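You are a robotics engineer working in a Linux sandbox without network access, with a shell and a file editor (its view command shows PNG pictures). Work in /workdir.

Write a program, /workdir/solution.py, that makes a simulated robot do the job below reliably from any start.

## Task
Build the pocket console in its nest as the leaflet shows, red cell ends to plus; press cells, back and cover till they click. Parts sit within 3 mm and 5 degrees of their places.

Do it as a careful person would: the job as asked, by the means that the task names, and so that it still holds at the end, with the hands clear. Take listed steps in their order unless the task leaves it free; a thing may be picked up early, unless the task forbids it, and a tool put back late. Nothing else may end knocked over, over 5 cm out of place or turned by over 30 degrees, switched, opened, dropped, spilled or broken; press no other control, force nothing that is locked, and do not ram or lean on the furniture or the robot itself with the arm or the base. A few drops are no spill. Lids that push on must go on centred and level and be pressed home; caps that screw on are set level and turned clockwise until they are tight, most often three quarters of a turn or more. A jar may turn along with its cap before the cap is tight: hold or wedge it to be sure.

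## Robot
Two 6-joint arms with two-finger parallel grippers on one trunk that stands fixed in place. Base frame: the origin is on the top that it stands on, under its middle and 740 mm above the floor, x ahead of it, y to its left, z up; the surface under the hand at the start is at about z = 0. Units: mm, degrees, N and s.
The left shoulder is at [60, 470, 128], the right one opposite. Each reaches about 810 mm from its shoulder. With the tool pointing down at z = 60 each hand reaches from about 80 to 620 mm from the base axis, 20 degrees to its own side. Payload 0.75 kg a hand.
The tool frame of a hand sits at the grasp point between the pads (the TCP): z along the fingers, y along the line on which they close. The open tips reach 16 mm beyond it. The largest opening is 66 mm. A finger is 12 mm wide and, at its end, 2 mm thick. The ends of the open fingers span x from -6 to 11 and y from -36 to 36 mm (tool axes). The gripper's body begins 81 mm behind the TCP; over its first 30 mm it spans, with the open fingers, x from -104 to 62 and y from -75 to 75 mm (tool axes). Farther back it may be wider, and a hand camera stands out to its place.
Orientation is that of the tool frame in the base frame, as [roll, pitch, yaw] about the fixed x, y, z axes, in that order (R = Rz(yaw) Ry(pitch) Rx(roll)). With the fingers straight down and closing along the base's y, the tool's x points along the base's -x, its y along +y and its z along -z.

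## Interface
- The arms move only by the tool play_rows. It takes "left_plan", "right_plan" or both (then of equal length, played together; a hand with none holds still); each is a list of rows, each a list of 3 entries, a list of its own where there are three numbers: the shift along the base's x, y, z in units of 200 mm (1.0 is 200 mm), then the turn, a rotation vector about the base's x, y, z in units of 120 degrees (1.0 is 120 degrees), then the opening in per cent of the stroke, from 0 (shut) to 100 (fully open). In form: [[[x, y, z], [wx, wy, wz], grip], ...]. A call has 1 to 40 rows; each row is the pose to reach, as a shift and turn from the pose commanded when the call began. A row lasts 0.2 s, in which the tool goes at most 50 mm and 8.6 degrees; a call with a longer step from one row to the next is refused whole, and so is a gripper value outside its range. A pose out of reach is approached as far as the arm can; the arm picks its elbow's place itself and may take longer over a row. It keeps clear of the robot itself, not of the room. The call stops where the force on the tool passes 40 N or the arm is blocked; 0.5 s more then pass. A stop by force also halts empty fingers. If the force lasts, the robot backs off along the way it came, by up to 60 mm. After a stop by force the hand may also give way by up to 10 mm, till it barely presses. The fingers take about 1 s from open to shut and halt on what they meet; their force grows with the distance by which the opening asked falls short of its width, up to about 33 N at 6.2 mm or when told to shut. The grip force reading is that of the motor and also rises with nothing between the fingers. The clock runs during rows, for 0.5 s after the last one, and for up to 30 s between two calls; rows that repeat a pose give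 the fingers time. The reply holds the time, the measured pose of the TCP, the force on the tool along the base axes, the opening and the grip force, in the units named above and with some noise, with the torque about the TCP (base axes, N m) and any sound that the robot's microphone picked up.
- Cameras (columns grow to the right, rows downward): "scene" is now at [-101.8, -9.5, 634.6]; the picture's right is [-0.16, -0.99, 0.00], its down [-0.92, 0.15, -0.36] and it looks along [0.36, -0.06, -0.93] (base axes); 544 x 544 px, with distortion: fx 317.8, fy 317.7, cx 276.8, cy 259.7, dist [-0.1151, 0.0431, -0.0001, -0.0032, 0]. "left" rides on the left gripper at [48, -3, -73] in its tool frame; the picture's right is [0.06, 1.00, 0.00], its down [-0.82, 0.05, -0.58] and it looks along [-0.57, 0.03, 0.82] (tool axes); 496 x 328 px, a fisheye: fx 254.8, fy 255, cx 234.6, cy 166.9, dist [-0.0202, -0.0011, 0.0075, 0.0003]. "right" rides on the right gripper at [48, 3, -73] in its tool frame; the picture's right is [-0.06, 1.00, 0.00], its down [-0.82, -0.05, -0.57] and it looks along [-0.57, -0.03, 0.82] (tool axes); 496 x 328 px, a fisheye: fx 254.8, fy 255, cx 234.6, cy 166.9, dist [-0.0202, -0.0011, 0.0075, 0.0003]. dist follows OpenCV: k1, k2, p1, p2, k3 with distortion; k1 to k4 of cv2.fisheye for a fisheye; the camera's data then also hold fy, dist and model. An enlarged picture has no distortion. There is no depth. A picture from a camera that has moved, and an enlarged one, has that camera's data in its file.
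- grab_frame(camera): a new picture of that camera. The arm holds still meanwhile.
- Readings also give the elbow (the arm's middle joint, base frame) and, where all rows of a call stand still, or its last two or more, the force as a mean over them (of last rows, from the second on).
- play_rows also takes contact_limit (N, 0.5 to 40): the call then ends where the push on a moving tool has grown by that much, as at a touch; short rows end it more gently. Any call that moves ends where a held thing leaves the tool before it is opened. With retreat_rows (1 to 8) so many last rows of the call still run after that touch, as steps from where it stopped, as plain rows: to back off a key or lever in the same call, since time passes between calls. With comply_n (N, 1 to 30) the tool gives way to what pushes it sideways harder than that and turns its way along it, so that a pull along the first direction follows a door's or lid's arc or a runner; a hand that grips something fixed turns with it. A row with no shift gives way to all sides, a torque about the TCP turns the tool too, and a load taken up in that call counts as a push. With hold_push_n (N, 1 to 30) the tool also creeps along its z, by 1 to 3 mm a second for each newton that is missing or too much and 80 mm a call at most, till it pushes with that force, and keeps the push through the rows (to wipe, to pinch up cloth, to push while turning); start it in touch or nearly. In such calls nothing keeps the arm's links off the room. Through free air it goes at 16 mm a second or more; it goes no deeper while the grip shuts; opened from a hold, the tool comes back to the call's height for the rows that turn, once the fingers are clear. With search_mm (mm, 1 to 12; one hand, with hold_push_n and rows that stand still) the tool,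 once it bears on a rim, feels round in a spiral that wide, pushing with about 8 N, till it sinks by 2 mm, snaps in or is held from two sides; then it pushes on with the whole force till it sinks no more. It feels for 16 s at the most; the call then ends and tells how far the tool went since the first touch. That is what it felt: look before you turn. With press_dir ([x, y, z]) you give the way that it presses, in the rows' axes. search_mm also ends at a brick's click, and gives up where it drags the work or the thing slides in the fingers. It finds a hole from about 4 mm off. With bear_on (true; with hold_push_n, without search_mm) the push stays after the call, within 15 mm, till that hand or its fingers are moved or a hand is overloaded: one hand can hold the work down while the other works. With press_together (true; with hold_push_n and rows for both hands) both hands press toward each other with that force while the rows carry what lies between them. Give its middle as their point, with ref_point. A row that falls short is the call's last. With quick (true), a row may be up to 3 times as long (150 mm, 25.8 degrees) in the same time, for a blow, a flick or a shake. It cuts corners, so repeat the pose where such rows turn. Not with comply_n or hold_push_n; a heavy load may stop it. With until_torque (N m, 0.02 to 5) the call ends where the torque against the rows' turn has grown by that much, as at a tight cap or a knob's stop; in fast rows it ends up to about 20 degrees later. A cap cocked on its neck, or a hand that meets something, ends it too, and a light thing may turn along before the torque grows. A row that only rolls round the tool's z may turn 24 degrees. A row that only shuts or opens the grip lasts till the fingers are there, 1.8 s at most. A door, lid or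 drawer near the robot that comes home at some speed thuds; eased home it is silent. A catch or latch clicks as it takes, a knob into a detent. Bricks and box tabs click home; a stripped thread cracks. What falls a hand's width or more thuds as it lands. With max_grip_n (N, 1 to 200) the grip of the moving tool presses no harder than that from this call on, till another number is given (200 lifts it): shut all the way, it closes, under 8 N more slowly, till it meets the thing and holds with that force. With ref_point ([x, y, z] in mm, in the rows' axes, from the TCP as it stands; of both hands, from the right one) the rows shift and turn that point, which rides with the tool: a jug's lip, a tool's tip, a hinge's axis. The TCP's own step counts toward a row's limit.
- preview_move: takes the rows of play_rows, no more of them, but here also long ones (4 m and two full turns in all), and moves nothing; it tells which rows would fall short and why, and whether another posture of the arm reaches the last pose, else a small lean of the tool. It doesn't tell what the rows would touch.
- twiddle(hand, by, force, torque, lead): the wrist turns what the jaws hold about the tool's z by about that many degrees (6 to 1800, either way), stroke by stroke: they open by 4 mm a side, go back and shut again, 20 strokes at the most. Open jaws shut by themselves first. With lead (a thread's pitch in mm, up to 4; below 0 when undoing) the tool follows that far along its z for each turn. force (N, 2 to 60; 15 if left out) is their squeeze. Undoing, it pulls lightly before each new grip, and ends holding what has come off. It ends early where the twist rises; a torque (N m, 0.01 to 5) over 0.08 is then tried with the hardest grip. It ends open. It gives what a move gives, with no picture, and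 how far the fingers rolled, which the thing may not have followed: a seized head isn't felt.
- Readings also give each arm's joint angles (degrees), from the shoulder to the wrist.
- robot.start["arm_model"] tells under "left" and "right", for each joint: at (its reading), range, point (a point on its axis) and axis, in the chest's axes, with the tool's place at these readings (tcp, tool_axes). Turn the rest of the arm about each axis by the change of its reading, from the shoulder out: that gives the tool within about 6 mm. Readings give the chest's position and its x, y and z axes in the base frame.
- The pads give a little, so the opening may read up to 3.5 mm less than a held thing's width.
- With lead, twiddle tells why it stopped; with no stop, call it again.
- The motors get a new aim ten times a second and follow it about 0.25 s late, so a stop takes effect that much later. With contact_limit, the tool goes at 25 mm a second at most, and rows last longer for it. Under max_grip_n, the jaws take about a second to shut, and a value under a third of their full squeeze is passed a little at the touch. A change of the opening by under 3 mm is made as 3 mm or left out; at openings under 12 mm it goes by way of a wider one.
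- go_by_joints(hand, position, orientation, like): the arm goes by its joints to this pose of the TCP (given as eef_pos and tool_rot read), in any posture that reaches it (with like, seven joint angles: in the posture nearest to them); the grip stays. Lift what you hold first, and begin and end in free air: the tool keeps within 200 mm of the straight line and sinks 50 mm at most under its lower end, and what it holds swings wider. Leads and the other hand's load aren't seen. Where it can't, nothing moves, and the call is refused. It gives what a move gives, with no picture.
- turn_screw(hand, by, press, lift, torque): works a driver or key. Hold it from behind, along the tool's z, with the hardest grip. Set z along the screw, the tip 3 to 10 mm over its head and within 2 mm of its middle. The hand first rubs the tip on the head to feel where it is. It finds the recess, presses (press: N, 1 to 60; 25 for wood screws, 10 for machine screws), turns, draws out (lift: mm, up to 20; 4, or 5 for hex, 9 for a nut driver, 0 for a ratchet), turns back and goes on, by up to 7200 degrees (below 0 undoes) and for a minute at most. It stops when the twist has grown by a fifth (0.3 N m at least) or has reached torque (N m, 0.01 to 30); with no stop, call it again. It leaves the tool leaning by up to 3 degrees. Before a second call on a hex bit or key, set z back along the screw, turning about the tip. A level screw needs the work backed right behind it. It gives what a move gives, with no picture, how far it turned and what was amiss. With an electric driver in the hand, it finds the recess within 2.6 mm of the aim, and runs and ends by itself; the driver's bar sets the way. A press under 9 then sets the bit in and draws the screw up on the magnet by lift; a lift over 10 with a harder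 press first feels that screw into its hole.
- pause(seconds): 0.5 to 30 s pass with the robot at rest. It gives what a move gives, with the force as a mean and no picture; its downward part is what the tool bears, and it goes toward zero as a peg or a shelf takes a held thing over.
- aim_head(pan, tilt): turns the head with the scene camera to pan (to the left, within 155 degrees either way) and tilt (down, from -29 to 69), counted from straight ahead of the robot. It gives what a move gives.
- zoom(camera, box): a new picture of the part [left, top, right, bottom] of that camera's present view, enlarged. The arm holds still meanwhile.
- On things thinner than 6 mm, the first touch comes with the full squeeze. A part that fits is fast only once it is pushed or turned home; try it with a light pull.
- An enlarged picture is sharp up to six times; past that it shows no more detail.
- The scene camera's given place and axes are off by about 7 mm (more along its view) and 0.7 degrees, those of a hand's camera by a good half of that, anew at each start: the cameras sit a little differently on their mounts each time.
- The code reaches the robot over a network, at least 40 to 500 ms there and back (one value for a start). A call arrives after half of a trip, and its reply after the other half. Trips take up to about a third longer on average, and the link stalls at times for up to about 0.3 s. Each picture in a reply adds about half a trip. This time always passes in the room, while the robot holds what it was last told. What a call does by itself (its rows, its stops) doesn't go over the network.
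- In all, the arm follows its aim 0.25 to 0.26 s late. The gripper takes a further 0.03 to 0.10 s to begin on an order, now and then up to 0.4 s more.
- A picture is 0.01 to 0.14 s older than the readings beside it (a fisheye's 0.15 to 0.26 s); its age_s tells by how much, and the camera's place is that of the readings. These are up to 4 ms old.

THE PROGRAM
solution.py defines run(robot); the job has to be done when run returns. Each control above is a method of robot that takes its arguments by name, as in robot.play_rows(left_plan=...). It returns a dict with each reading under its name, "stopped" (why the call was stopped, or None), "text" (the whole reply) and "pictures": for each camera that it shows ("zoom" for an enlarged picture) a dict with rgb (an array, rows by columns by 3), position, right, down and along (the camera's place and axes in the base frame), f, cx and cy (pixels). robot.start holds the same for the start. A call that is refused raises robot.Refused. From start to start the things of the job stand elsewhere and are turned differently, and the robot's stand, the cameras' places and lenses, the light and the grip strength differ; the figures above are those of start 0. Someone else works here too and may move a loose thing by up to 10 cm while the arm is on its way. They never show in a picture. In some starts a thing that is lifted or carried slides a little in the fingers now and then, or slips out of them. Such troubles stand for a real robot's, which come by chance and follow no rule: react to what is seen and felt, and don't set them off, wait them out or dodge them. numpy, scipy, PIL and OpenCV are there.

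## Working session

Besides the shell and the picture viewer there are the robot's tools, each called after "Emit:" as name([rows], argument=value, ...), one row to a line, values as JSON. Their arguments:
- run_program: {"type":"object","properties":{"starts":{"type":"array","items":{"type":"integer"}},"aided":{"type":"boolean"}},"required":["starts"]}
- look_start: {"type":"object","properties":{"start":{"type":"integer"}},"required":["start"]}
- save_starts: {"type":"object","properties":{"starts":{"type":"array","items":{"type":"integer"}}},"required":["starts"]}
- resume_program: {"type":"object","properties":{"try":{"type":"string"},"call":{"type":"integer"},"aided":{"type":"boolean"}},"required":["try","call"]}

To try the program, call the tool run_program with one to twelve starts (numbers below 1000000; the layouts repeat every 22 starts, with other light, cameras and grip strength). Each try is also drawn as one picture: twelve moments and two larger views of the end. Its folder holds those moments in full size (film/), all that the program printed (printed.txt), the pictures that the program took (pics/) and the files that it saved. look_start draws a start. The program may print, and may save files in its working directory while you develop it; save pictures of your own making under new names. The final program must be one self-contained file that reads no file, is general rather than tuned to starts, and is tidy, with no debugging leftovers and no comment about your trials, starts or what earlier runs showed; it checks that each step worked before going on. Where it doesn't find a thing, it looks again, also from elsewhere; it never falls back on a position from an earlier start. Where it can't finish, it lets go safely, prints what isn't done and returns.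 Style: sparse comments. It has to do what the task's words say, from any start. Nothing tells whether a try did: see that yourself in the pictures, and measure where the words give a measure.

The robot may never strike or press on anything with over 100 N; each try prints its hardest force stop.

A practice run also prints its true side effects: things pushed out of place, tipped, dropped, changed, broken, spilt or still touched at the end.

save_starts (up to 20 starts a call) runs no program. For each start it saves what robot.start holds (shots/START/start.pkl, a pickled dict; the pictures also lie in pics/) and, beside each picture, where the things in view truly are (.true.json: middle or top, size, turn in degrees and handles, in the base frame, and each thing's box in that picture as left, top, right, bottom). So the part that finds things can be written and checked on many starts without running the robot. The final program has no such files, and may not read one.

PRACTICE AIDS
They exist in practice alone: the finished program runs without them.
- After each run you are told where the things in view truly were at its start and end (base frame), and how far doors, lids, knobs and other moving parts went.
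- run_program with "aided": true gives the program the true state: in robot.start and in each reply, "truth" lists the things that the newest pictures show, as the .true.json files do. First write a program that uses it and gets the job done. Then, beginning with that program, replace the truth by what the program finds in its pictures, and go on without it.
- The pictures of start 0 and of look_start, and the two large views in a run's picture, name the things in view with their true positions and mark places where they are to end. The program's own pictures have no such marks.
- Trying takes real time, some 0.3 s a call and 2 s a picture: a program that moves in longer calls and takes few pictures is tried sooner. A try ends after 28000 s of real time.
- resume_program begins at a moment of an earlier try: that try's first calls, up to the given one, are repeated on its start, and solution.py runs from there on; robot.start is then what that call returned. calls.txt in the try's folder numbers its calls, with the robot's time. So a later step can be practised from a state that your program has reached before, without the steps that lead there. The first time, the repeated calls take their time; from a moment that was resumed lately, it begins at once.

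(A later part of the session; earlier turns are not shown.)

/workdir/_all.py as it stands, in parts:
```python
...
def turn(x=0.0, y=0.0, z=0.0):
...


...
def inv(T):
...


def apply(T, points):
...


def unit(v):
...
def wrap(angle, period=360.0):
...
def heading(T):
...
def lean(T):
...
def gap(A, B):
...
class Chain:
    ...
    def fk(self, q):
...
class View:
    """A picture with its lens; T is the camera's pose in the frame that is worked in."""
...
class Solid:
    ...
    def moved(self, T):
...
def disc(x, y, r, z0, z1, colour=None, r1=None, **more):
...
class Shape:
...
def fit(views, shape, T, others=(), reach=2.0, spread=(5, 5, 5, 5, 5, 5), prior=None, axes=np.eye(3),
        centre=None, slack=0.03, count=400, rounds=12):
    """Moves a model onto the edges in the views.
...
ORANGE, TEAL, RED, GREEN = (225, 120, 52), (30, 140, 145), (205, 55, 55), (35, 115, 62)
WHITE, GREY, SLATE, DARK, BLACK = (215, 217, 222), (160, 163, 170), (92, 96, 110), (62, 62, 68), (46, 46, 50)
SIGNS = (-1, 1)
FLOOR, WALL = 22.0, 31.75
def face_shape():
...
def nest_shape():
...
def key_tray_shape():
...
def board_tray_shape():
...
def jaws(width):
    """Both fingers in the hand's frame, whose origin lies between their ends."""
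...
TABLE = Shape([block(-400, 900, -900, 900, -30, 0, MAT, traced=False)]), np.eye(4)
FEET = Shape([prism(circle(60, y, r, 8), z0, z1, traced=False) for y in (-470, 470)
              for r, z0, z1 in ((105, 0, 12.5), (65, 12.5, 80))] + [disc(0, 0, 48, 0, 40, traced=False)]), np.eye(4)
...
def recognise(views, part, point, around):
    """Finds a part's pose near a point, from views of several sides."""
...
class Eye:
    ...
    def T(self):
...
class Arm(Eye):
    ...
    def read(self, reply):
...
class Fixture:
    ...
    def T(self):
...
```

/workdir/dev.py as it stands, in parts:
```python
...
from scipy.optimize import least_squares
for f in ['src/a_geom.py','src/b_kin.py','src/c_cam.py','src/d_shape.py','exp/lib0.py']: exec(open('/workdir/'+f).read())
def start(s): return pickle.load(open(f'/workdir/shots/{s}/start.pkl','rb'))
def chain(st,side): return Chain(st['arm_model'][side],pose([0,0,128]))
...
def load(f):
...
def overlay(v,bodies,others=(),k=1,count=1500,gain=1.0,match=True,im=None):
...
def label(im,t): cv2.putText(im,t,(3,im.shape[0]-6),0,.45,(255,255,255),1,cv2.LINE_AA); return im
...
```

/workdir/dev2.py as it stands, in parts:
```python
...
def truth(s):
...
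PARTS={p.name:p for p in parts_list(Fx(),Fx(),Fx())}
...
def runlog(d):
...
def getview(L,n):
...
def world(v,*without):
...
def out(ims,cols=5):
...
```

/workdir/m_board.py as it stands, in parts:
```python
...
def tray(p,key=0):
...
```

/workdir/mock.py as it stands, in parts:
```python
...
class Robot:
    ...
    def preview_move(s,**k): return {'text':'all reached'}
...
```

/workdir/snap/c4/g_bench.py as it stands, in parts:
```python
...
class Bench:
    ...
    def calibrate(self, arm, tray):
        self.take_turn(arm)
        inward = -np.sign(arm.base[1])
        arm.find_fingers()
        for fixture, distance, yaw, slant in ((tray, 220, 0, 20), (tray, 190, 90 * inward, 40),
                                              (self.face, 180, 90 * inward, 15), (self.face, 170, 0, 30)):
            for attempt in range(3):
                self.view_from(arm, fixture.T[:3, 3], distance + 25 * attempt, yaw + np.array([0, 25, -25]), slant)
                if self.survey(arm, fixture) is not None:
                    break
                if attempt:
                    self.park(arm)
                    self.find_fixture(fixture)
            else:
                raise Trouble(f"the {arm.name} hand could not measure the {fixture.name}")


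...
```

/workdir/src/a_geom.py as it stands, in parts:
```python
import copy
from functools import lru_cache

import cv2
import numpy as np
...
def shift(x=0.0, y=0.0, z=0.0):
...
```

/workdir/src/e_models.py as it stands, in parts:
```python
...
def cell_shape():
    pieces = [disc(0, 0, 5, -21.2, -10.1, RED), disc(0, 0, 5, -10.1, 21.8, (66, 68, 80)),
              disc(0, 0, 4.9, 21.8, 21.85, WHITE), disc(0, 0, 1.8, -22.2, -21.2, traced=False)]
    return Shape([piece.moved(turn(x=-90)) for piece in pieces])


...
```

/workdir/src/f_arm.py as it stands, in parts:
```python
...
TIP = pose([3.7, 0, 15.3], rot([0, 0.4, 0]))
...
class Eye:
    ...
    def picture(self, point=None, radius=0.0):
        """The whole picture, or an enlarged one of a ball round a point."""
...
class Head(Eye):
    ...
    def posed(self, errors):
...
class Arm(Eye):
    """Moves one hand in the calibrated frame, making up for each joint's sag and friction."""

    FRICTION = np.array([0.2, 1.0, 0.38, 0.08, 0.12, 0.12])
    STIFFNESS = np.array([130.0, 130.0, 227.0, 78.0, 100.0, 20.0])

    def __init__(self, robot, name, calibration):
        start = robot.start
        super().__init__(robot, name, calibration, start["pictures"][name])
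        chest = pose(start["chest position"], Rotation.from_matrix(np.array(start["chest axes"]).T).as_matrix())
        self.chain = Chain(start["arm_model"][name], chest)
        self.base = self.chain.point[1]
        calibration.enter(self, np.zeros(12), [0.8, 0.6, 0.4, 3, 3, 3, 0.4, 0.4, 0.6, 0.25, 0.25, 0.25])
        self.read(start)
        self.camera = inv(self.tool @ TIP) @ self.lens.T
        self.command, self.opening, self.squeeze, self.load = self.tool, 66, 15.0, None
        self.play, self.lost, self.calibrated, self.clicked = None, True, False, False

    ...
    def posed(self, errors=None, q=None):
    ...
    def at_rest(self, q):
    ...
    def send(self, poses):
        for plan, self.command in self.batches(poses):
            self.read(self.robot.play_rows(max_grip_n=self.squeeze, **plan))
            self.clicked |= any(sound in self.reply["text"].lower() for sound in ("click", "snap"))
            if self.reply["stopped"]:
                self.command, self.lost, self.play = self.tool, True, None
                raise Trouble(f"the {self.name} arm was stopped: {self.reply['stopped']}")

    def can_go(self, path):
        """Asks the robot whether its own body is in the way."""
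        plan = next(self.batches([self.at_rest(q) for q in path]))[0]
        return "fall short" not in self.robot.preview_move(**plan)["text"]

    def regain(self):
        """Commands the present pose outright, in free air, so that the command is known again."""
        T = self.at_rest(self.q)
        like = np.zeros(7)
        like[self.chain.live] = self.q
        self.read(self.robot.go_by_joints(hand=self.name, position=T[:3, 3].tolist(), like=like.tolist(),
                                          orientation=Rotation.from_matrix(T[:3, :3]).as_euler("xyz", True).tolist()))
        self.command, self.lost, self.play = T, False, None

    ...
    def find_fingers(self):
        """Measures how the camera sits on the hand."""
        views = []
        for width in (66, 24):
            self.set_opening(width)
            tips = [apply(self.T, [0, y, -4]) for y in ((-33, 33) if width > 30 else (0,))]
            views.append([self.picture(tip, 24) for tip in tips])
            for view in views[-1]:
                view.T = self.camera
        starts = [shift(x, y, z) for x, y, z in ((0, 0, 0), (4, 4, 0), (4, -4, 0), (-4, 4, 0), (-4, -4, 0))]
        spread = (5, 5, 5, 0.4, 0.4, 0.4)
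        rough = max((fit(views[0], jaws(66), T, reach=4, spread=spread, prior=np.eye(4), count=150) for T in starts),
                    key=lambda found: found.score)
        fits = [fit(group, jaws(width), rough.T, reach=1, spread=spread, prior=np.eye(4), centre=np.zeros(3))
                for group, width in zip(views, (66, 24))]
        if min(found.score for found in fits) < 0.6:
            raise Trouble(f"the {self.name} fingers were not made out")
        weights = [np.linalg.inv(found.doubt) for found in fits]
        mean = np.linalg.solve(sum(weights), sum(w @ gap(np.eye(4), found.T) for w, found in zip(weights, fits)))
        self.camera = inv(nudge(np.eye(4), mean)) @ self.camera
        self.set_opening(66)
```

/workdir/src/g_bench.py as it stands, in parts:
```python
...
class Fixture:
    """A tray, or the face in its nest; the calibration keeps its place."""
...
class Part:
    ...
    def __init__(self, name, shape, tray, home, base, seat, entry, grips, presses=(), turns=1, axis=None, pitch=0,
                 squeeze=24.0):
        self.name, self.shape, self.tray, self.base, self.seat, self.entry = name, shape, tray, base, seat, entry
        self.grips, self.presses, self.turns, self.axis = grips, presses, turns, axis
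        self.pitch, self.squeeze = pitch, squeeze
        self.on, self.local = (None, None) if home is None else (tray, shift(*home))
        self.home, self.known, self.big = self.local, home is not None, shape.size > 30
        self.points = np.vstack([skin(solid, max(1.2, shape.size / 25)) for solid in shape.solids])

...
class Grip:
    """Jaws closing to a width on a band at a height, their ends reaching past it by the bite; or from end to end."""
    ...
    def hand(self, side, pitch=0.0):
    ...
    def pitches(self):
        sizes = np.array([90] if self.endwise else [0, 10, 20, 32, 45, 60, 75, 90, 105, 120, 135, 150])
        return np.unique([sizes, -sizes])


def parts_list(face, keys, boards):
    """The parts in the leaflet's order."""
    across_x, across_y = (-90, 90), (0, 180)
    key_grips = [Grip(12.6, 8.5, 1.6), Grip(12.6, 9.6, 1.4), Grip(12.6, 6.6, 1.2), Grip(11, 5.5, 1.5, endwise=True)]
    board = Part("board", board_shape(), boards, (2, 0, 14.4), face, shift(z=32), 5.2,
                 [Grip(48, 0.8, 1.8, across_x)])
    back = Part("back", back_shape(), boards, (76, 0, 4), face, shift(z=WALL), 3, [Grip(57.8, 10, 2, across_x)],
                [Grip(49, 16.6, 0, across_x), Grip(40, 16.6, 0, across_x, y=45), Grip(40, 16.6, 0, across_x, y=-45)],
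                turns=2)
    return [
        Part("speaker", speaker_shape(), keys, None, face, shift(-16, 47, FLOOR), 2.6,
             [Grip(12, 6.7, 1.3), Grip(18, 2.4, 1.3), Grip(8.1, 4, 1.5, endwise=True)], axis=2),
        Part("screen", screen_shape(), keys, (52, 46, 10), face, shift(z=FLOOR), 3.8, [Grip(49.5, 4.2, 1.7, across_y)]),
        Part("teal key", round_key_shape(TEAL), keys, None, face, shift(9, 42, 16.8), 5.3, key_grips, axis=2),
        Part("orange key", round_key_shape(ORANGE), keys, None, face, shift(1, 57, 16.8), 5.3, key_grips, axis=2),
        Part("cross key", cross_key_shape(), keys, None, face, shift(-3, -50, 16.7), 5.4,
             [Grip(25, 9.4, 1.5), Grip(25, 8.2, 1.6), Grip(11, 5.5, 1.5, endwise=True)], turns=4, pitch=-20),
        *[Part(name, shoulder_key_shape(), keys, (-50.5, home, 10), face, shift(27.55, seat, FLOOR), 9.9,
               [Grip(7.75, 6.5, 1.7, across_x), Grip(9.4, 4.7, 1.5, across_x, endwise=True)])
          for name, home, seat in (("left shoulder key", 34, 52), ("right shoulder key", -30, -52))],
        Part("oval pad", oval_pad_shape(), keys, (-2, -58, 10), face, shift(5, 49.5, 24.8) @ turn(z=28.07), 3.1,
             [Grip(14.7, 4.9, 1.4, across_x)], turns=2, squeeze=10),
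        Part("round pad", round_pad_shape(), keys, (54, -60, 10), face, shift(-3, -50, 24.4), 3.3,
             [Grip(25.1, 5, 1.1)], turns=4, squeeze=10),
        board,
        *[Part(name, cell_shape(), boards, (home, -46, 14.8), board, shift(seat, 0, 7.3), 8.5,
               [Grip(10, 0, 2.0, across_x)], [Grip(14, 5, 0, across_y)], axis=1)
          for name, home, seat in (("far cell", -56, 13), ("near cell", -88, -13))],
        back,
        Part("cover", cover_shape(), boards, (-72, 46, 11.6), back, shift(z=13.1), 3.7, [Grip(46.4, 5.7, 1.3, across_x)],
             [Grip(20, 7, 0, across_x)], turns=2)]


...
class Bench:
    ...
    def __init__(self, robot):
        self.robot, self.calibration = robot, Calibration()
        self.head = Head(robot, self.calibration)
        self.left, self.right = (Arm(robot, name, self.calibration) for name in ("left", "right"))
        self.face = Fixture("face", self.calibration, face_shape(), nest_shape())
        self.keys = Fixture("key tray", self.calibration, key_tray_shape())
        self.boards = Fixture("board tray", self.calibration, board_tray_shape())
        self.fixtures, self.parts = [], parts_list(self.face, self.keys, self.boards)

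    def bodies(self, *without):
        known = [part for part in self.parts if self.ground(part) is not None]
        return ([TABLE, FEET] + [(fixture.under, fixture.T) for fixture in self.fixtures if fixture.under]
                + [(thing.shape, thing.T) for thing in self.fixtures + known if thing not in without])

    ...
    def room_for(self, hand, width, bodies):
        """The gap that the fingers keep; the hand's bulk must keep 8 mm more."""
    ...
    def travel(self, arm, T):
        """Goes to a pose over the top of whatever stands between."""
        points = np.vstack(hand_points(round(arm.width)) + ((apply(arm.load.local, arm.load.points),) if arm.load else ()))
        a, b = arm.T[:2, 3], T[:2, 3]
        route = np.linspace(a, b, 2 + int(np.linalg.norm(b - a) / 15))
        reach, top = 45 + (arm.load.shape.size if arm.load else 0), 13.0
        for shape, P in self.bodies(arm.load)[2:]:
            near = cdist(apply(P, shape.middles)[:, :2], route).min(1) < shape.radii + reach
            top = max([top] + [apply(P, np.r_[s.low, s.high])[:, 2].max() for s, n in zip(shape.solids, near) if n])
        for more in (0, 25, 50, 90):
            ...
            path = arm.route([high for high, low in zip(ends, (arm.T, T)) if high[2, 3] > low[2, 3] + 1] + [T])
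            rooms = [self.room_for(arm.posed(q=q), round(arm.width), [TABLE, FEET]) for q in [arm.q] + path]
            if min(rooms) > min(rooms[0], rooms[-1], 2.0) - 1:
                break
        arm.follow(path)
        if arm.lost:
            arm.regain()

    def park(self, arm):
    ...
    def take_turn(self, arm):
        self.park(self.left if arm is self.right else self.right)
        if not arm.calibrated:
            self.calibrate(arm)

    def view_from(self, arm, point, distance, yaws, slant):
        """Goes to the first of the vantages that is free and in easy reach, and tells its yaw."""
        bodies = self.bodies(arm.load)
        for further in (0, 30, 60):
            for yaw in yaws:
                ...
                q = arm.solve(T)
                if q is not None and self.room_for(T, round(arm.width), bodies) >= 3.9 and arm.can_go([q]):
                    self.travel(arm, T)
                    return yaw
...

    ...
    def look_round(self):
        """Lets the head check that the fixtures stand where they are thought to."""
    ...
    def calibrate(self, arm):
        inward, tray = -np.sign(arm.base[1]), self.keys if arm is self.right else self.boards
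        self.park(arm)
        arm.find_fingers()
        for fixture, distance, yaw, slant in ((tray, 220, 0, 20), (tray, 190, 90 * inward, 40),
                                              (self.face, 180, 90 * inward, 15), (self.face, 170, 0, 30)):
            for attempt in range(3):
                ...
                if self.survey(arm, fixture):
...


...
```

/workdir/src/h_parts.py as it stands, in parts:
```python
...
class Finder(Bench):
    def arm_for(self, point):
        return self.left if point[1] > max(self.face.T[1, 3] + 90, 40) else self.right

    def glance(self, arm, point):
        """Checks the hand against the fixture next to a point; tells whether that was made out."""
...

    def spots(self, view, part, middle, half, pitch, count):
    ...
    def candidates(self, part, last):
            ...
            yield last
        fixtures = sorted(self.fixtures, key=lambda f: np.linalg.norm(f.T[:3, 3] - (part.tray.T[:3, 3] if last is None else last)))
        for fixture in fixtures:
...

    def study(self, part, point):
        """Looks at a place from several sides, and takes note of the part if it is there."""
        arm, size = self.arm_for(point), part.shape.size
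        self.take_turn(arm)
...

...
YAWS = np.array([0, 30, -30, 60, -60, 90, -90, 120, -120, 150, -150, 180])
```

View /workdir/v/a.png

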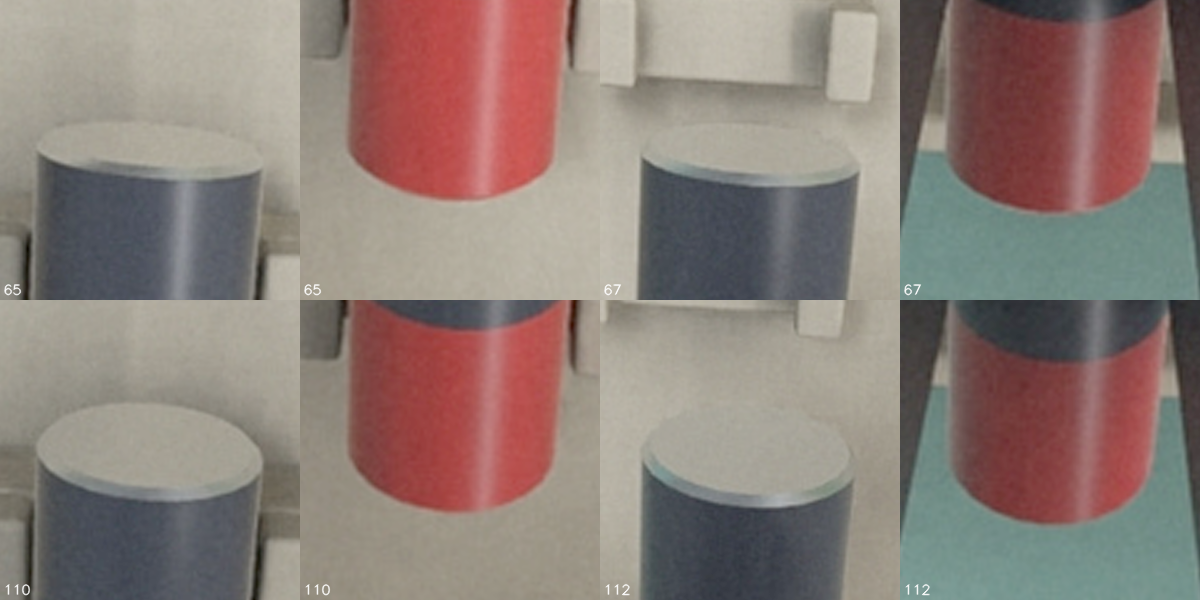

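```bash
cd /workdir && cat > t.py <<'E'
exec(open('dev2.py').read())
L=runlog('019_start5')
def cs(r,yp,yr,ym):
    pieces=[disc(0,0,r,yp,yr,RED),disc(0,0,r,yr,ym,(66,68,80)),disc(0,0,r,ym,22.25,WHITE,r1=r-.5,traced=False),disc(0,0,1.8,-22.25,yp,traced=False)]
    return Shape([p.moved(turn(x=-90)) for p in pieces])
V={n:getview(L,n) for n in (65,66,67,70,73,110,111,112)}
for p in [(5,-21.2,-10.1,21.6),(5.25,-21.4,-10.3,21.75),(5.25,-22,-10.6,21.75),(5.15,-21.4,-10.3,21.75),(5.15,-22,-10.6,21.75)]:
    S=cs(*p); res=[]
    for n,v in V.items():
        name='far cell' if n<100 else 'near cell'; W=world(v,name); H=v.hand
        F=[l for l in L['log'] if l['kind']=='fit' and n in l['views'] and l['name']==name]
        f=fit([v],S,max(F,key=lambda l:l['score'])['T'],W,1.5,(3,.6,3,3,12,6),axes=H[:3,:3]); r=inv(H)@f.T
        res.append('%.1f %.1f p%.0f %.2f'%(r[0,3],r[2,3] if n not in(65,110) else f.T[2,3],np.degrees(np.arcsin(r[2,1])),f.score))
    print(p,' | '.join(res))
E
OMP_NUM_THREADS=1 python t.py
```

```text
(5, -21.2, -10.1, 21.6) 1.7 14.5 p1 0.97 | 3.5 -2.0 p1 0.88 | 4.4 -3.6 p-2 0.90 | 4.4 -3.6 p-2 0.89 | 4.4 -3.7 p-2 0.86 | 0.1 14.2 p-9 0.93 | 2.7 -3.9 p-11 0.86 | 3.2 -4.7 p-12 0.89
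(5.25, -21.4, -10.3, 21.75) 1.6 13.6 p-1 0.79 | 2.1 1.5 p4 0.76 | 3.7 -1.8 p-1 0.94 | 3.4 -1.2 p-0 0.92 | 4.0 -2.4 p-2 0.95 | -1.8 9.9 p-5 0.85 | 1.4 -0.9 p-10 0.95 | 2.1 -2.2 p-11 0.91
(5.25, -22, -10.6, 21.75) 0.3 9.8 p4 0.82 | 2.0 1.7 p4 0.82 | 3.4 -0.7 p-1 0.94 | 3.6 -1.1 p-1 0.91 | 4.1 -2.2 p-3 0.96 | -1.6 9.7 p-6 0.85 | 3.1 -3.6 p-13 0.72 | 2.1 -1.8 p-11 0.91
(5.15, -21.4, -10.3, 21.75) 0.8 11.9 p3 0.96 | 2.7 0.0 p2 0.86 | 3.6 -1.7 p-1 0.97 | 3.7 -1.9 p-1 0.95 | 4.3 -3.0 p-3 0.96 | -0.9 11.7 p-8 0.92 | 1.9 -1.9 p-11 0.93 | 2.4 -2.8 p-11 0.91
(5.15, -22, -10.6, 21.75) 1.0 11.8 p2 0.91 | 2.6 0.5 p2 0.86 | 4.0 -1.9 p-3 0.98 | 3.9 -1.8 p-2 0.95 | 4.5 -3.0 p-4 0.97 | -0.8 11.5 p-8 0.88 | 2.1 -1.9 p-11 0.94 | 2.5 -2.7 p-12 0.93
```

```bash
cd /workdir && grep -n "fingers were not" runs/*/say.txt | cut -c1-150 | head -5; cat > t.py <<'E'
exec(open('dev2.py').read())
for run in sorted(glob.glob('runs/01[89]_*')):
    try: L=runlog(run)
    except Exception: continue
    F=[l for l in L['log'] if l['kind']=='fit' and l['name']=='other']
    print(run,[(F[i]['views'],round(F[i+5]['score'],2),round(F[i+6]['score'],2)) for i in range(0,min(len(F),28),7)])
E
OMP_NUM_THREADS=1 python t.py
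```

```text
runs/018_start0/say.txt:449: 917+7  #126    calibrate left [1] -> !! the left fingers were not made out
runs/018_start0/say.txt:450: 917+7  #126   study cross key [170.8  212.21  10.49] [1] -> !! the left fingers were not made out
runs/018_start0/say.txt:453: 923+8  #129    calibrate left [2] -> !! the left fingers were not made out
runs/018_start0/say.txt:454: 923+8  #129   study cross key [169.6  189.41  10.49] [2] -> !! the left fingers were not made out
runs/018_start0/say.txt:518:1153+7  #180   calibrate left [2] -> !! the left fingers were not made out
runs/018_start0 [([11, 12], np.float64(1.0), np.float64(0.93)), ([124, 125], np.float64(0.81), np.float64(0.16)), ([127, 128], np.float64(0.81), np.float64(0.16)), ([178, 179], np.float64(0.81), np.float64(0.15))]
runs/018_start17 [([11, 12], np.float64(1.0), np.float64(0.95)), ([46, 47], np.float64(1.0), np.float64(0.93))]
runs/018_start4 [([11, 12], np.float64(1.0), np.float64(1.0))]
runs/018_start7 [([11, 12], np.float64(1.0), np.float64(0.98))]
runs/019_start13 [([11, 12], np.float64(0.99), np.float64(0.97))]
runs/019_start17 []
runs/019_start5 [([7, 8], np.float64(0.99), np.float64(0.93)), ([26, 27], np.float64(1.0), np.float64(0.95))]
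runs/019_start7 [([7, 8], np.float64(0.99), np.float64(0.98))]
runs/019_start8 [([11, 12], np.float64(1.0), np.float64(0.94))]
```

```bash
cd /workdir && cat > t.py <<'E'
exec(open('dev2.py').read())
L=runlog('018_start0'); F=[l for l in L['log'] if l['kind']=='fit' and l['name']=='other'][7:14]; ims=[]
print([(round(f['score'],2),gap(np.eye(4),f['T']).round(1)) for f in F])
st=start(0)
for n,f,w in ((124,F[5],66),(125,F[5],66),(126,F[6],24)):
    v=getview(L,n); v.T=inv(v.hand)@v.T; print(v.width)
    ims.append(label(overlay(v,[(jaws(w),f['T'])],[],k=400/v.size[0],count=250,gain=1.6),str(n)))
out(ims,3)
E
OMP_NUM_THREADS=1 python t.py
```

```text
[(np.float64(0.46), array([ 2.3,  0.3, -2.1,  0. ,  0. ,  0. ])), (np.float64(0.81), array([ 6.9,  3.6, -9.5,  0.6,  0.1,  1.6])), (np.float64(0.81), array([ 6.3, -3.2, -8. , -0.6,  0.1, -1.6])), (np.float64(0.26), array([-0.5,  1.8, -2.1,  0.1,  0.1, -0.1])), (np.float64(0.26), array([-5.3, -3.8,  5.5,  0.1,  0.1,  0.3])), (np.float64(0.81), array([ 6.3, -3.2, -8. , -0.6,  0. , -1.6])), (np.float64(0.16), array([ 2.9, -2.8, -0.4, -0. , -0. ,  0. ]))]
66.1
66.1
23.8
```

View /workdir/v/a.png

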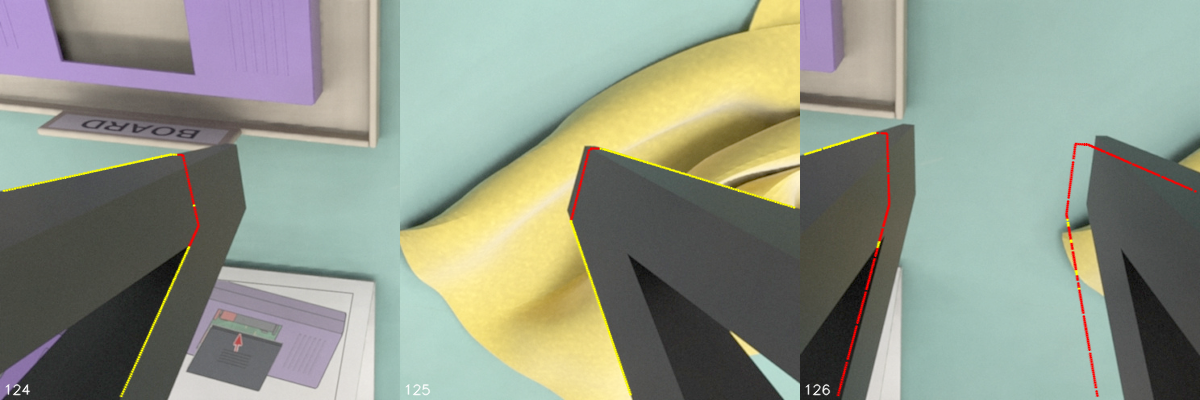

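```bash
cd /workdir && python - <<'E'
def sub(f,a,b,n=1):
    s=open(f).read(); assert a in s,(f,a); open(f,'w').write(s.replace(a,b,n))
f='src/f_arm.py'
s=open(f).read(); i=s.index('        starts = [shift(x, y, z) for'); j=s.index('        if min(found.score for found in fits) < 0.6')
s=s[:i]+'''        spread, guesses = (5, 5, 5, 0.4, 0.4, 0.4), []
        for start in product((-4, 0, 4), repeat=3):
            T = fit(views[0], jaws(66), shift(*start), reach=3, spread=spread, prior=np.eye(4), count=100).T
            guesses.append([fit(group, jaws(width), T, reach=1, spread=spread, prior=np.eye(4), centre=np.zeros(3))
                            for group, width in zip(views, (66, 24))])
        fits = max(guesses, key=lambda pair: pair[0].score + pair[1].score)
'''+s[j:]
open(f,'w').write(s)
sub('src/a_geom.py','from functools import lru_cache\n','from functools import lru_cache\nfrom itertools import product\n')
sub('src/a_geom.py','import copy\n','')
f='src/e_models.py'
s=open(f).read(); i=s.index('    pieces = [disc(0, 0, 5, -21.2'); j=s.index('    return Shape([piece.moved')
s=s[:i]+'''    pieces = [disc(0, 0, 5.08, -21.3, -10.2, RED), disc(0, 0, 5.08, -10.2, 21.65, (66, 68, 80)),
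              disc(0, 0, 5.08, 21.65, 22.1, WHITE, r1=4.6, traced=False), disc(0, 0, 1.8, -22.2, -21.3, traced=False)]
'''+s[j:]
open(f,'w').write(s)
E
grep -n "copy" src/*.py | head; cat > t.py <<'E'
exec(open('dev2.py').read())
L=runlog('018_start0'); views=[]
for ns in ((124,125),(126,)):
    views.append([getview(L,n) for n in ns])
    for v in views[-1]: v.T=inv(v.hand)@v.T
t0=time.time(); spread, guesses = (5, 5, 5, 0.4, 0.4, 0.4), []
for st in product((-4, 0, 4), repeat=3):
    T = fit(views[0], jaws(66), shift(*st), reach=3, spread=spread, prior=np.eye(4), count=100).T
    guesses.append([fit(group, jaws(width), T, reach=1, spread=spread, prior=np.eye(4), centre=np.zeros(3)) for group, width in zip(views, (66, 24))])
guesses.sort(key=lambda pair: -pair[0].score - pair[1].score); print(time.time()-t0,[round(a.score+b.score,2) for a,b in guesses[:12]],gap(np.eye(4),guesses[0][0].T))
for s in range(20):
    o={}
    for t in truth(s):
        if not any(k in t['name'] for k in ('console','key','pad','cell','speaker','screen','cover','tray','nest','label')) and 'centre' in t and abs(t['centre'][1])<620 and t['centre'][0]<480: o[t['name']]=(np.round(t['centre']).astype(int).tolist(),np.round(t['size']).astype(int).tolist())
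    print(s,'; '.join(f'{k[:14]} {v[0]} {v[1]}'.replace(', ',',') for k,v in o.items()))
E
OMP_NUM_THREADS=1 python t.py
```

```text
src/d_tint.py:56:        layers, left = [], inside.copy()
1.2163362503051758 [np.float64(1.98), np.float64(1.98), np.float64(1.98), np.float64(1.98), np.float64(1.44), np.float64(1.44), np.float64(1.15), np.float64(1.15), np.float64(1.14), np.float64(0.97), np.float64(0.82), np.float64(0.71)] [ 2.98  0.32  2.4   0.06 -0.08 -0.03]
0 
1 
2 Traceback (most recent call last):
  File "/workdir/t.py", line 14, in <module>
    if not any(k in t['name'] for k in ('console','key','pad','cell','speaker','screen','cover','tray','nest','label')) and 'centre' in t and abs(t['centre'][1])<620 and t['centre'][0]<480: o[t['name']]=(np.round(t['centre']).astype(int).tolist(),np.round(t['size']).astype(int).tolist())
                                                                                                                                                                                                                                                                ~^^^^^^^^
KeyError: 'size'
```

```bash
cd /workdir && sed -i 's/product((-4, 0, 4), repeat=3)/product(range(-6, 7, 3), repeat=3)/' src/f_arm.py && cat > t.py <<'E'
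exec(open('dev2.py').read())
ims=[]
for s in range(20):
    v=View(start(s)['pictures']['scene']); im=v.rgb[110:400].copy(); ims.append(label(cv2.resize(im,(380,203),interpolation=cv2.INTER_AREA),str(s)))
out(ims,4)
E
OMP_NUM_THREADS=1 python t.py
```

```text
(no output)
```

View /workdir/v/a.png

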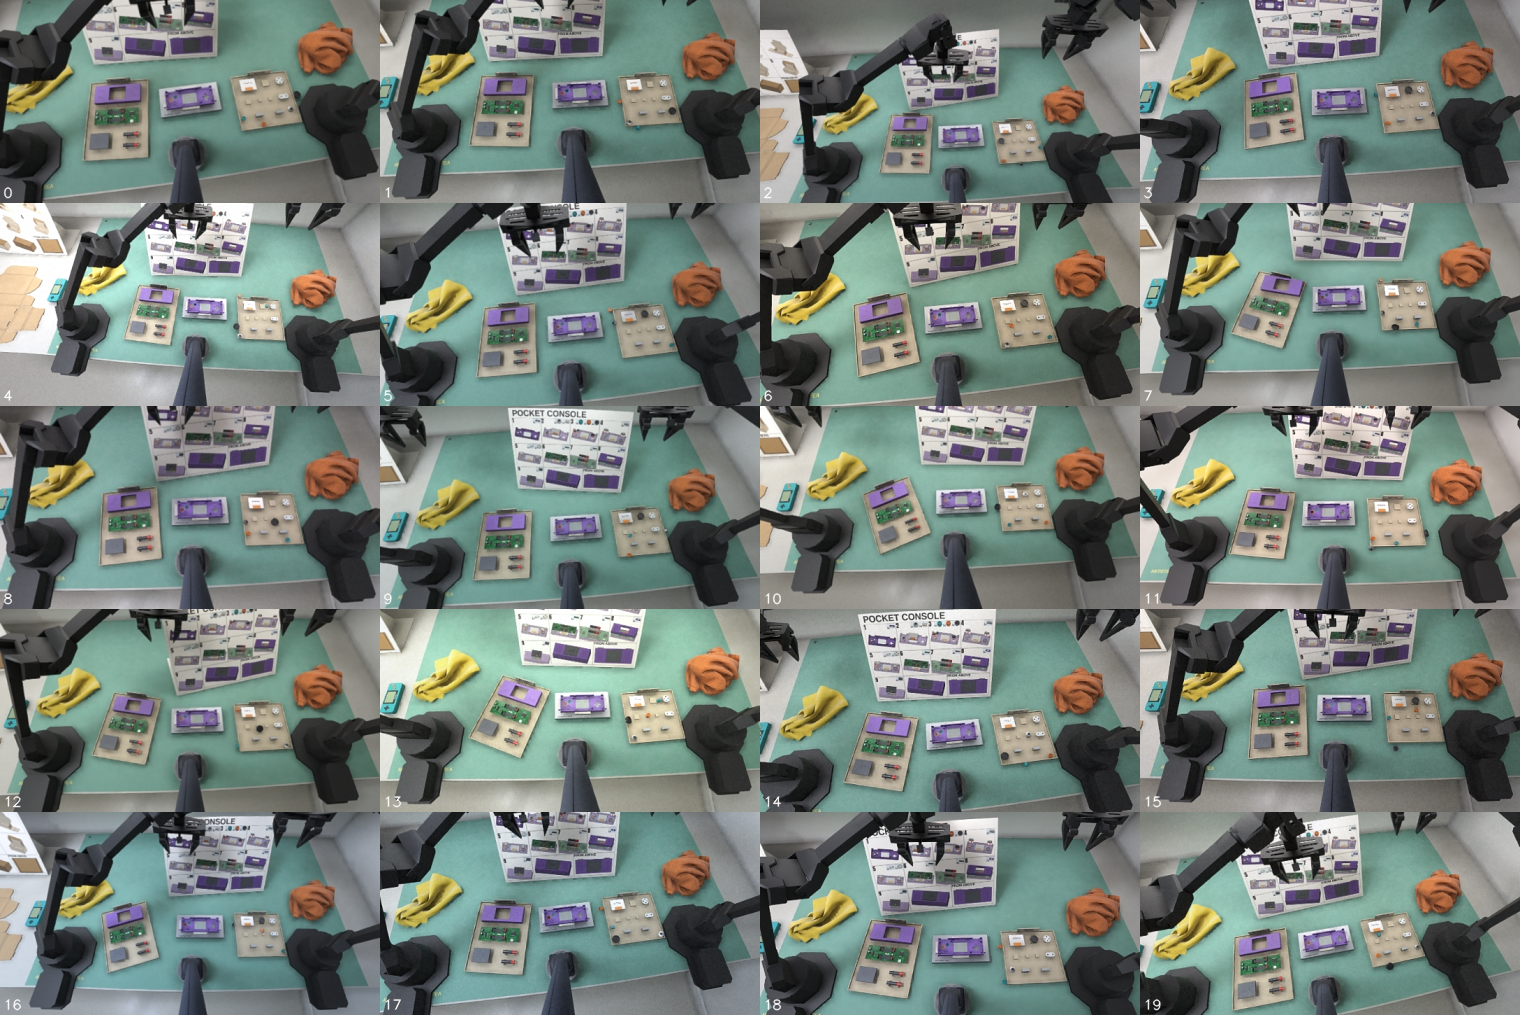

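```bash
cd /workdir && python - <<'E'
def sub(f,a,b,n=1):
    s=open(f).read(); assert a in s,(f,a); open(f,'w').write(s.replace(a,b,n))
def between(f,a,b,new):
    s=open(f).read(); i=s.index(a); j=s.index(b,i); open(f,'w').write(s[:i]+new+s[j:])
f='src/f_arm.py'
between(f,'    def can_go(self, path):','    def regain(self):','''    def leeway(self, q):
        """About how far the hand keeps from where the robot will not let it go, next to its own foot."""
        away = apply(self.chain.fk(q) @ TIP, self.HULL[:, :3]) - [*self.base[:2], 30]
        away[:, 2] = np.maximum(away[:, 2], 0)
        return np.min(np.linalg.norm(away, axis=1) - self.HULL[:, 3])

    def can_be(self, q):
        """Asks the robot whether its own body is in the way at these readings, or just beyond them."""
        T = self.at_rest(q)
        d = gap(self.command, shift(*3 * unit((self.base - T[:3, 3])[:2]), -2) @ T)
        plan = {self.name + "_plan": [[(d[:3] / 200).tolist(), (d[3:] / 120).tolist(), 50]]}
        return "no clear posture" not in self.robot.preview_move(**plan)["text"]

''')
sub(f,'''100.0, 20.0])

    def __init__(self, robot, name, calibration):
''','''100.0, 20.0])
    HULL = np.array([ball for s in SIGNS for ball in ((-4, s * 35, -46, 141), (-13, s * 34, -109, 168))])

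    def __init__(self, robot, name, calibration, tray):
''')
sub(f,'self.base = self.chain.point[1]','self.base, self.tray = self.chain.point[1], tray')
sub(f,'''        self.play, self.lost, self.calibrated, self.clicked = None, True, False, False''','''        self.play, self.lost, self.calibrated, self.clicks = None, True, False, 0''')
sub(f,'self.clicked |= any(','self.clicks += any(')
f='src/g_bench.py'
sub(f,'''self.home, self.known, self.big = self.local, home is not None, shape.size > 30''','''self.home, self.known, self.clicked = self.local, home is not None, False''')
sub(f,'shift(z=32), 5.2,\n                 [Grip(48, 0.8, 1.8, across_x)])','shift(z=32.8), 4.4,\n                 [Grip(48, 0.8, 1.8, across_x, y=y) for y in (0, 45, -45)])')
sub(f,'''face, shift(z=WALL), 3, [Grip(57.8, 10, 2, across_x)],
''','''face, shift(z=WALL), 3,
                [Grip(57.8, 10, 2, across_x, y=y) for y in (0, 53, -53)],
''')
sub(f,'shift(-3, -50, 16.7), 5.4','shift(-3, -50, 16.95), 5.2')
sub(f,'(home, -46, 14.8)','(home, -46, 14.2)')
sub(f,'[0, 10, 20, 32, 45, 60, 75, 90, 105, 120, 135, 150]','[0, 10, 20, 26, 32, 38, 45, 60, 75, 90, 105, 120, 135, 150]')
between(f,'        self.left, self.right = (Arm(','    def bodies(self','''        self.face = Fixture("face", self.calibration, face_shape(), nest_shape())
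        self.keys = Fixture("key tray", self.calibration, key_tray_shape())
        self.boards = Fixture("board tray", self.calibration, board_tray_shape())
        self.left = Arm(robot, "left", self.calibration, self.boards)
        self.right = self.busy = Arm(robot, "right", self.calibration, self.keys)
        self.fixtures, self.parts = [], parts_list(self.face, self.keys, self.boards)

''')
sub(f,'''            rooms = [self.room_for(arm.posed(q=q), round(arm.width), [TABLE, FEET]) for q in [arm.q] + path]
            if min(rooms) > min(rooms[0], rooms[-1], 2.0) - 1:
                break
''','''            rooms = np.array([(self.room_for(arm.posed(q=q), round(arm.width), [TABLE, FEET]), arm.leeway(q))
                              for q in [arm.q] + path])
            if np.all(rooms.min(0) > np.min([rooms[0], rooms[-1], (2, 15)], 0) - 1):
                break
''')
sub(f,'''        self.park(self.left if arm is self.right else self.right)
''','''        self.park(self.left if arm is self.right else self.right)
        self.busy = arm
''')
sub(f,'for further in (0, 30, 60):','for further in (0, 30, 60, 100):')
sub(f,'''                if q is not None and self.room_for(T, round(arm.width), bodies) >= 3.9 and arm.can_go([q]):
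''','''                if q is None or arm.leeway(q) < 8 or self.room_for(T, round(arm.width), bodies) < 3.9:
                    continue
                if arm.can_be(q):
''')
sub(f,'''        inward, tray = -np.sign(arm.base[1]), self.keys if arm is self.right else self.boards
        self.park(arm)
        arm.find_fingers()
        for fixture, distance, yaw, slant in ((tray, 220, 0, 20), (tray, 190, 90 * inward, 40),
''','''        inward = -np.sign(arm.base[1])
        self.park(arm)
        arm.find_fingers()
        for fixture, distance, yaw, slant in ((arm.tray, 220, 0, 20), (arm.tray, 190, 90 * inward, 40),
''')
f='src/h_parts.py'
between(f,'    def arm_for(self','    def glance(','''    def arm_for(self, part, point):
        own, other = (self.left, self.right) if part.tray is self.boards else (self.right, self.left)
        return own if np.linalg.norm((point - own.base)[:2]) < 595 else other

''')
between(f,'        fixtures = sorted(self.fixtures, key','    def study(','''        origin, seen = part.tray.T[:3, 3] if last is None else last, []
        fixtures = sorted(self.fixtures, key=lambda fixture: np.linalg.norm(fixture.T[:3, 3] - origin))
        self.look_round()
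        for fixture in fixtures:
            middle = fixture.T[:3, 3] + [0, 0, 20 if fixture is self.face else 10]
            seen += self.spots(self.head.picture(middle, 170), part, middle, 160, 1.2, 3)
        seen.sort(key=lambda spot: 0.003 * max(0.0, np.linalg.norm(spot[1] - origin) - 130) - spot[0])
        yield from [point for _, point in seen[:4]]
        for fixture in fixtures:
            for x, y in ((0, 0), (-60, -60), (60, -60), (60, 60), (-60, 60)):
                middle = fixture.T[:3, 3] + [x, y, 10]
                arm = self.arm_for(part, middle)
                self.take_turn(arm)
                self.view_from(arm, middle, 220, YAWS + (180 if x < 0 else 0), 20)
                for _, point in self.spots(arm.picture(), part, middle, 110, 1.0, 1):
                    yield point

''')
sub(f,'arm, size = self.arm_for(point), part.shape.size','arm, size = self.arm_for(part, point), part.shape.size')
E
cat > t.py <<'E'
exec(open('dev2.py').read())
P=PARTS['cross key']
for r,ns in (('019_start8',[19,21,23]),('019_start8',[64,66,68]),('019_start13',[30,32,34]),('018_start4',[119,121,123]),('018_start7',[93,95,97])):
    L=runlog(r); V=[getview(L,n) for n in ns]
    F=[l for l in L['log'] if l['kind']=='fit' and ns[0] in l['views'] and l['name']=='cross key']; T=max(F,key=lambda l:l['score'])['T']
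    t0=time.time(); f=recognise(V,P,apply(T,P.shape.middle),lambda v:world(v,'cross key'))
    print(r,ns,round(f.score,2),round(f.evidence),'spin',round(wrap(heading(f.T),90),1),'lean',round(lean(f.T),1),f.T[:3,3],'was',round(wrap(heading(T),90),1),round(time.time()-t0))
for r,n,T in pickle.load(open('cross_views.pkl','rb')):
    L=runlog(r); v=getview(L,n); W=world(v,'cross key')
    fs=[fit([v],P.shape,T@turn(z=s),W,1.5,(3,.6,3,3,12,6),axes=v.hand[:3,:3]) for s in (0,-30,-20,-10,10,20,30,45)]
    print(r[4:],n,'%.1f'%wrap(heading(T),90),' '.join('%.0f:%.0f'%(wrap(heading(inv(T)@f.T),90),f.evidence) for f in fs))
E
OMP_NUM_THREADS=1 python t.py
```

```text
019_start8 [19, 21, 23] 0.8 126 spin 17.2 lean 3.6 [ 128.3  -275.78    4.76] was -35.0 3
019_start8 [64, 66, 68] 0.81 135 spin 31.5 lean 1.0 [ 111.63 -265.94    4.12] was -26.1 2
019_start13 [30, 32, 34] 0.86 153 spin -10.6 lean 1.0 [  94.69 -203.54    4.16] was -6.5 2
018_start4 [119, 121, 123] 0.81 112 spin 0.4 lean 40.8 [  99.78 -164.55    6.16] was -19.8 2
018_start7 [93, 95, 97] 0.81 112 spin -44.7 lean 42.5 [  61.78 -210.12    9.59] was 35.2 3
start8 21 19.7 -2:46 -30:37 -19:39 -3:44 11:42 20:41 29:43 43:40
start8 23 19.6 0:41 -30:42 -20:38 -8:40 9:39 20:37 29:37 45:38
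start8 27 21.0 -1:38 -30:32 -22:29 -2:37 5:32 20:29 29:28 -45:23
start8 47 -26.4 -0:43 -31:12 -21:30 -11:34 9:38 19:31 30:30 45:9
start8 66 31.2 1:52 -28:40 -20:41 -10:45 7:50 15:47 31:47 -44:43
start8 68 32.2 -0:42 -29:32 -18:35 -7:36 10:35 18:33 29:35 44:32
start8 72 32.4 0:46 -27:38 -24:37 -10:36 8:41 19:38 32:39 45:34
start13 19 -44.4 1:46 -26:39 -21:41 -9:42 2:47 16:43 28:42 -45:36
start13 21 -42.7 -1:43 -29:30 -27:34 -1:43 8:32 19:29 33:28 43:31
start13 32 -9.4 -1:52 -31:46 -21:47 -8:49 9:43 19:42 28:39 44:42
start13 34 -10.9 1:52 -29:37 -19:39 -5:44 2:49 16:37 30:34 -44:32
start13 43 0.8 0:51 -30:43 -22:41 -10:44 7:45 17:42 31:38 43:40
start13 45 1.9 -1:50 -31:36 -20:39 -1:48 0:52 19:33 30:31 44:31
start13 37 -14.5 4:37 -28:30 -19:31 -7:33 6:35 22:29 29:28 -43:25
start13 38 -9.5 -1:39 -25:32 -21:32 -9:36 11:35 19:31 28:30 41:26
start13 49 1.5 -1:40 -29:30 -23:30 -8:34 7:35 26:32 30:34 -44:29
start4 119 1.2 -1:45 -31:43 -15:42 -3:46 10:44 21:43 26:46 43:40
start4 121 37.5 3:12 -32:7 -19:9 -14:4 9:10 19:9 32:7 39:12
start4 123 3.5 -3:34 -32:22 -12:28 -3:31 8:22 18:19 28:16 44:22
start4 143 27.5 1:53 -31:40 -19:40 -6:45 10:45 20:45 31:47 44:41
start4 145 28.2 -0:47 -31:32 -16:37 -6:43 12:40 20:39 29:35 44:35
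start4 165 14.5 1:50 -35:37 -19:39 -7:40 9:48 21:45 30:44 -45:41
start4 167 16.6 -0:48 -31:39 -19:40 -2:46 10:39 22:37 29:38 -45:34
start7 93 -43.7 -1:49 -32:32 -20:35 -2:45 -0:51 20:31 31:30 45:26
start7 95 -43.1 -0:23 -31:16 -17:13 -11:14 8:17 22:15 29:8 -39:6
start7 97 -43.4 -1:47 -32:45 -23:42 -11:42 9:41 20:38 31:38 -43:38
start7 105 -32.9 -2:52 -32:47 -20:46 -10:48 8:45 16:43 30:41 45:40
start7 107 -34.2 -0:47 -32:34 -18:36 -7:40 9:39 21:37 29:38 -44:34
start7 118 -6.1 -2:-12 -27:-12 -21:-10 -14:-10 11:-3 18:-7 31:-9 43:-12
start7 120 -18.0 -0:53 -30:51 -19:51 -9:51 10:51 20:52 30:52 -45:52
```

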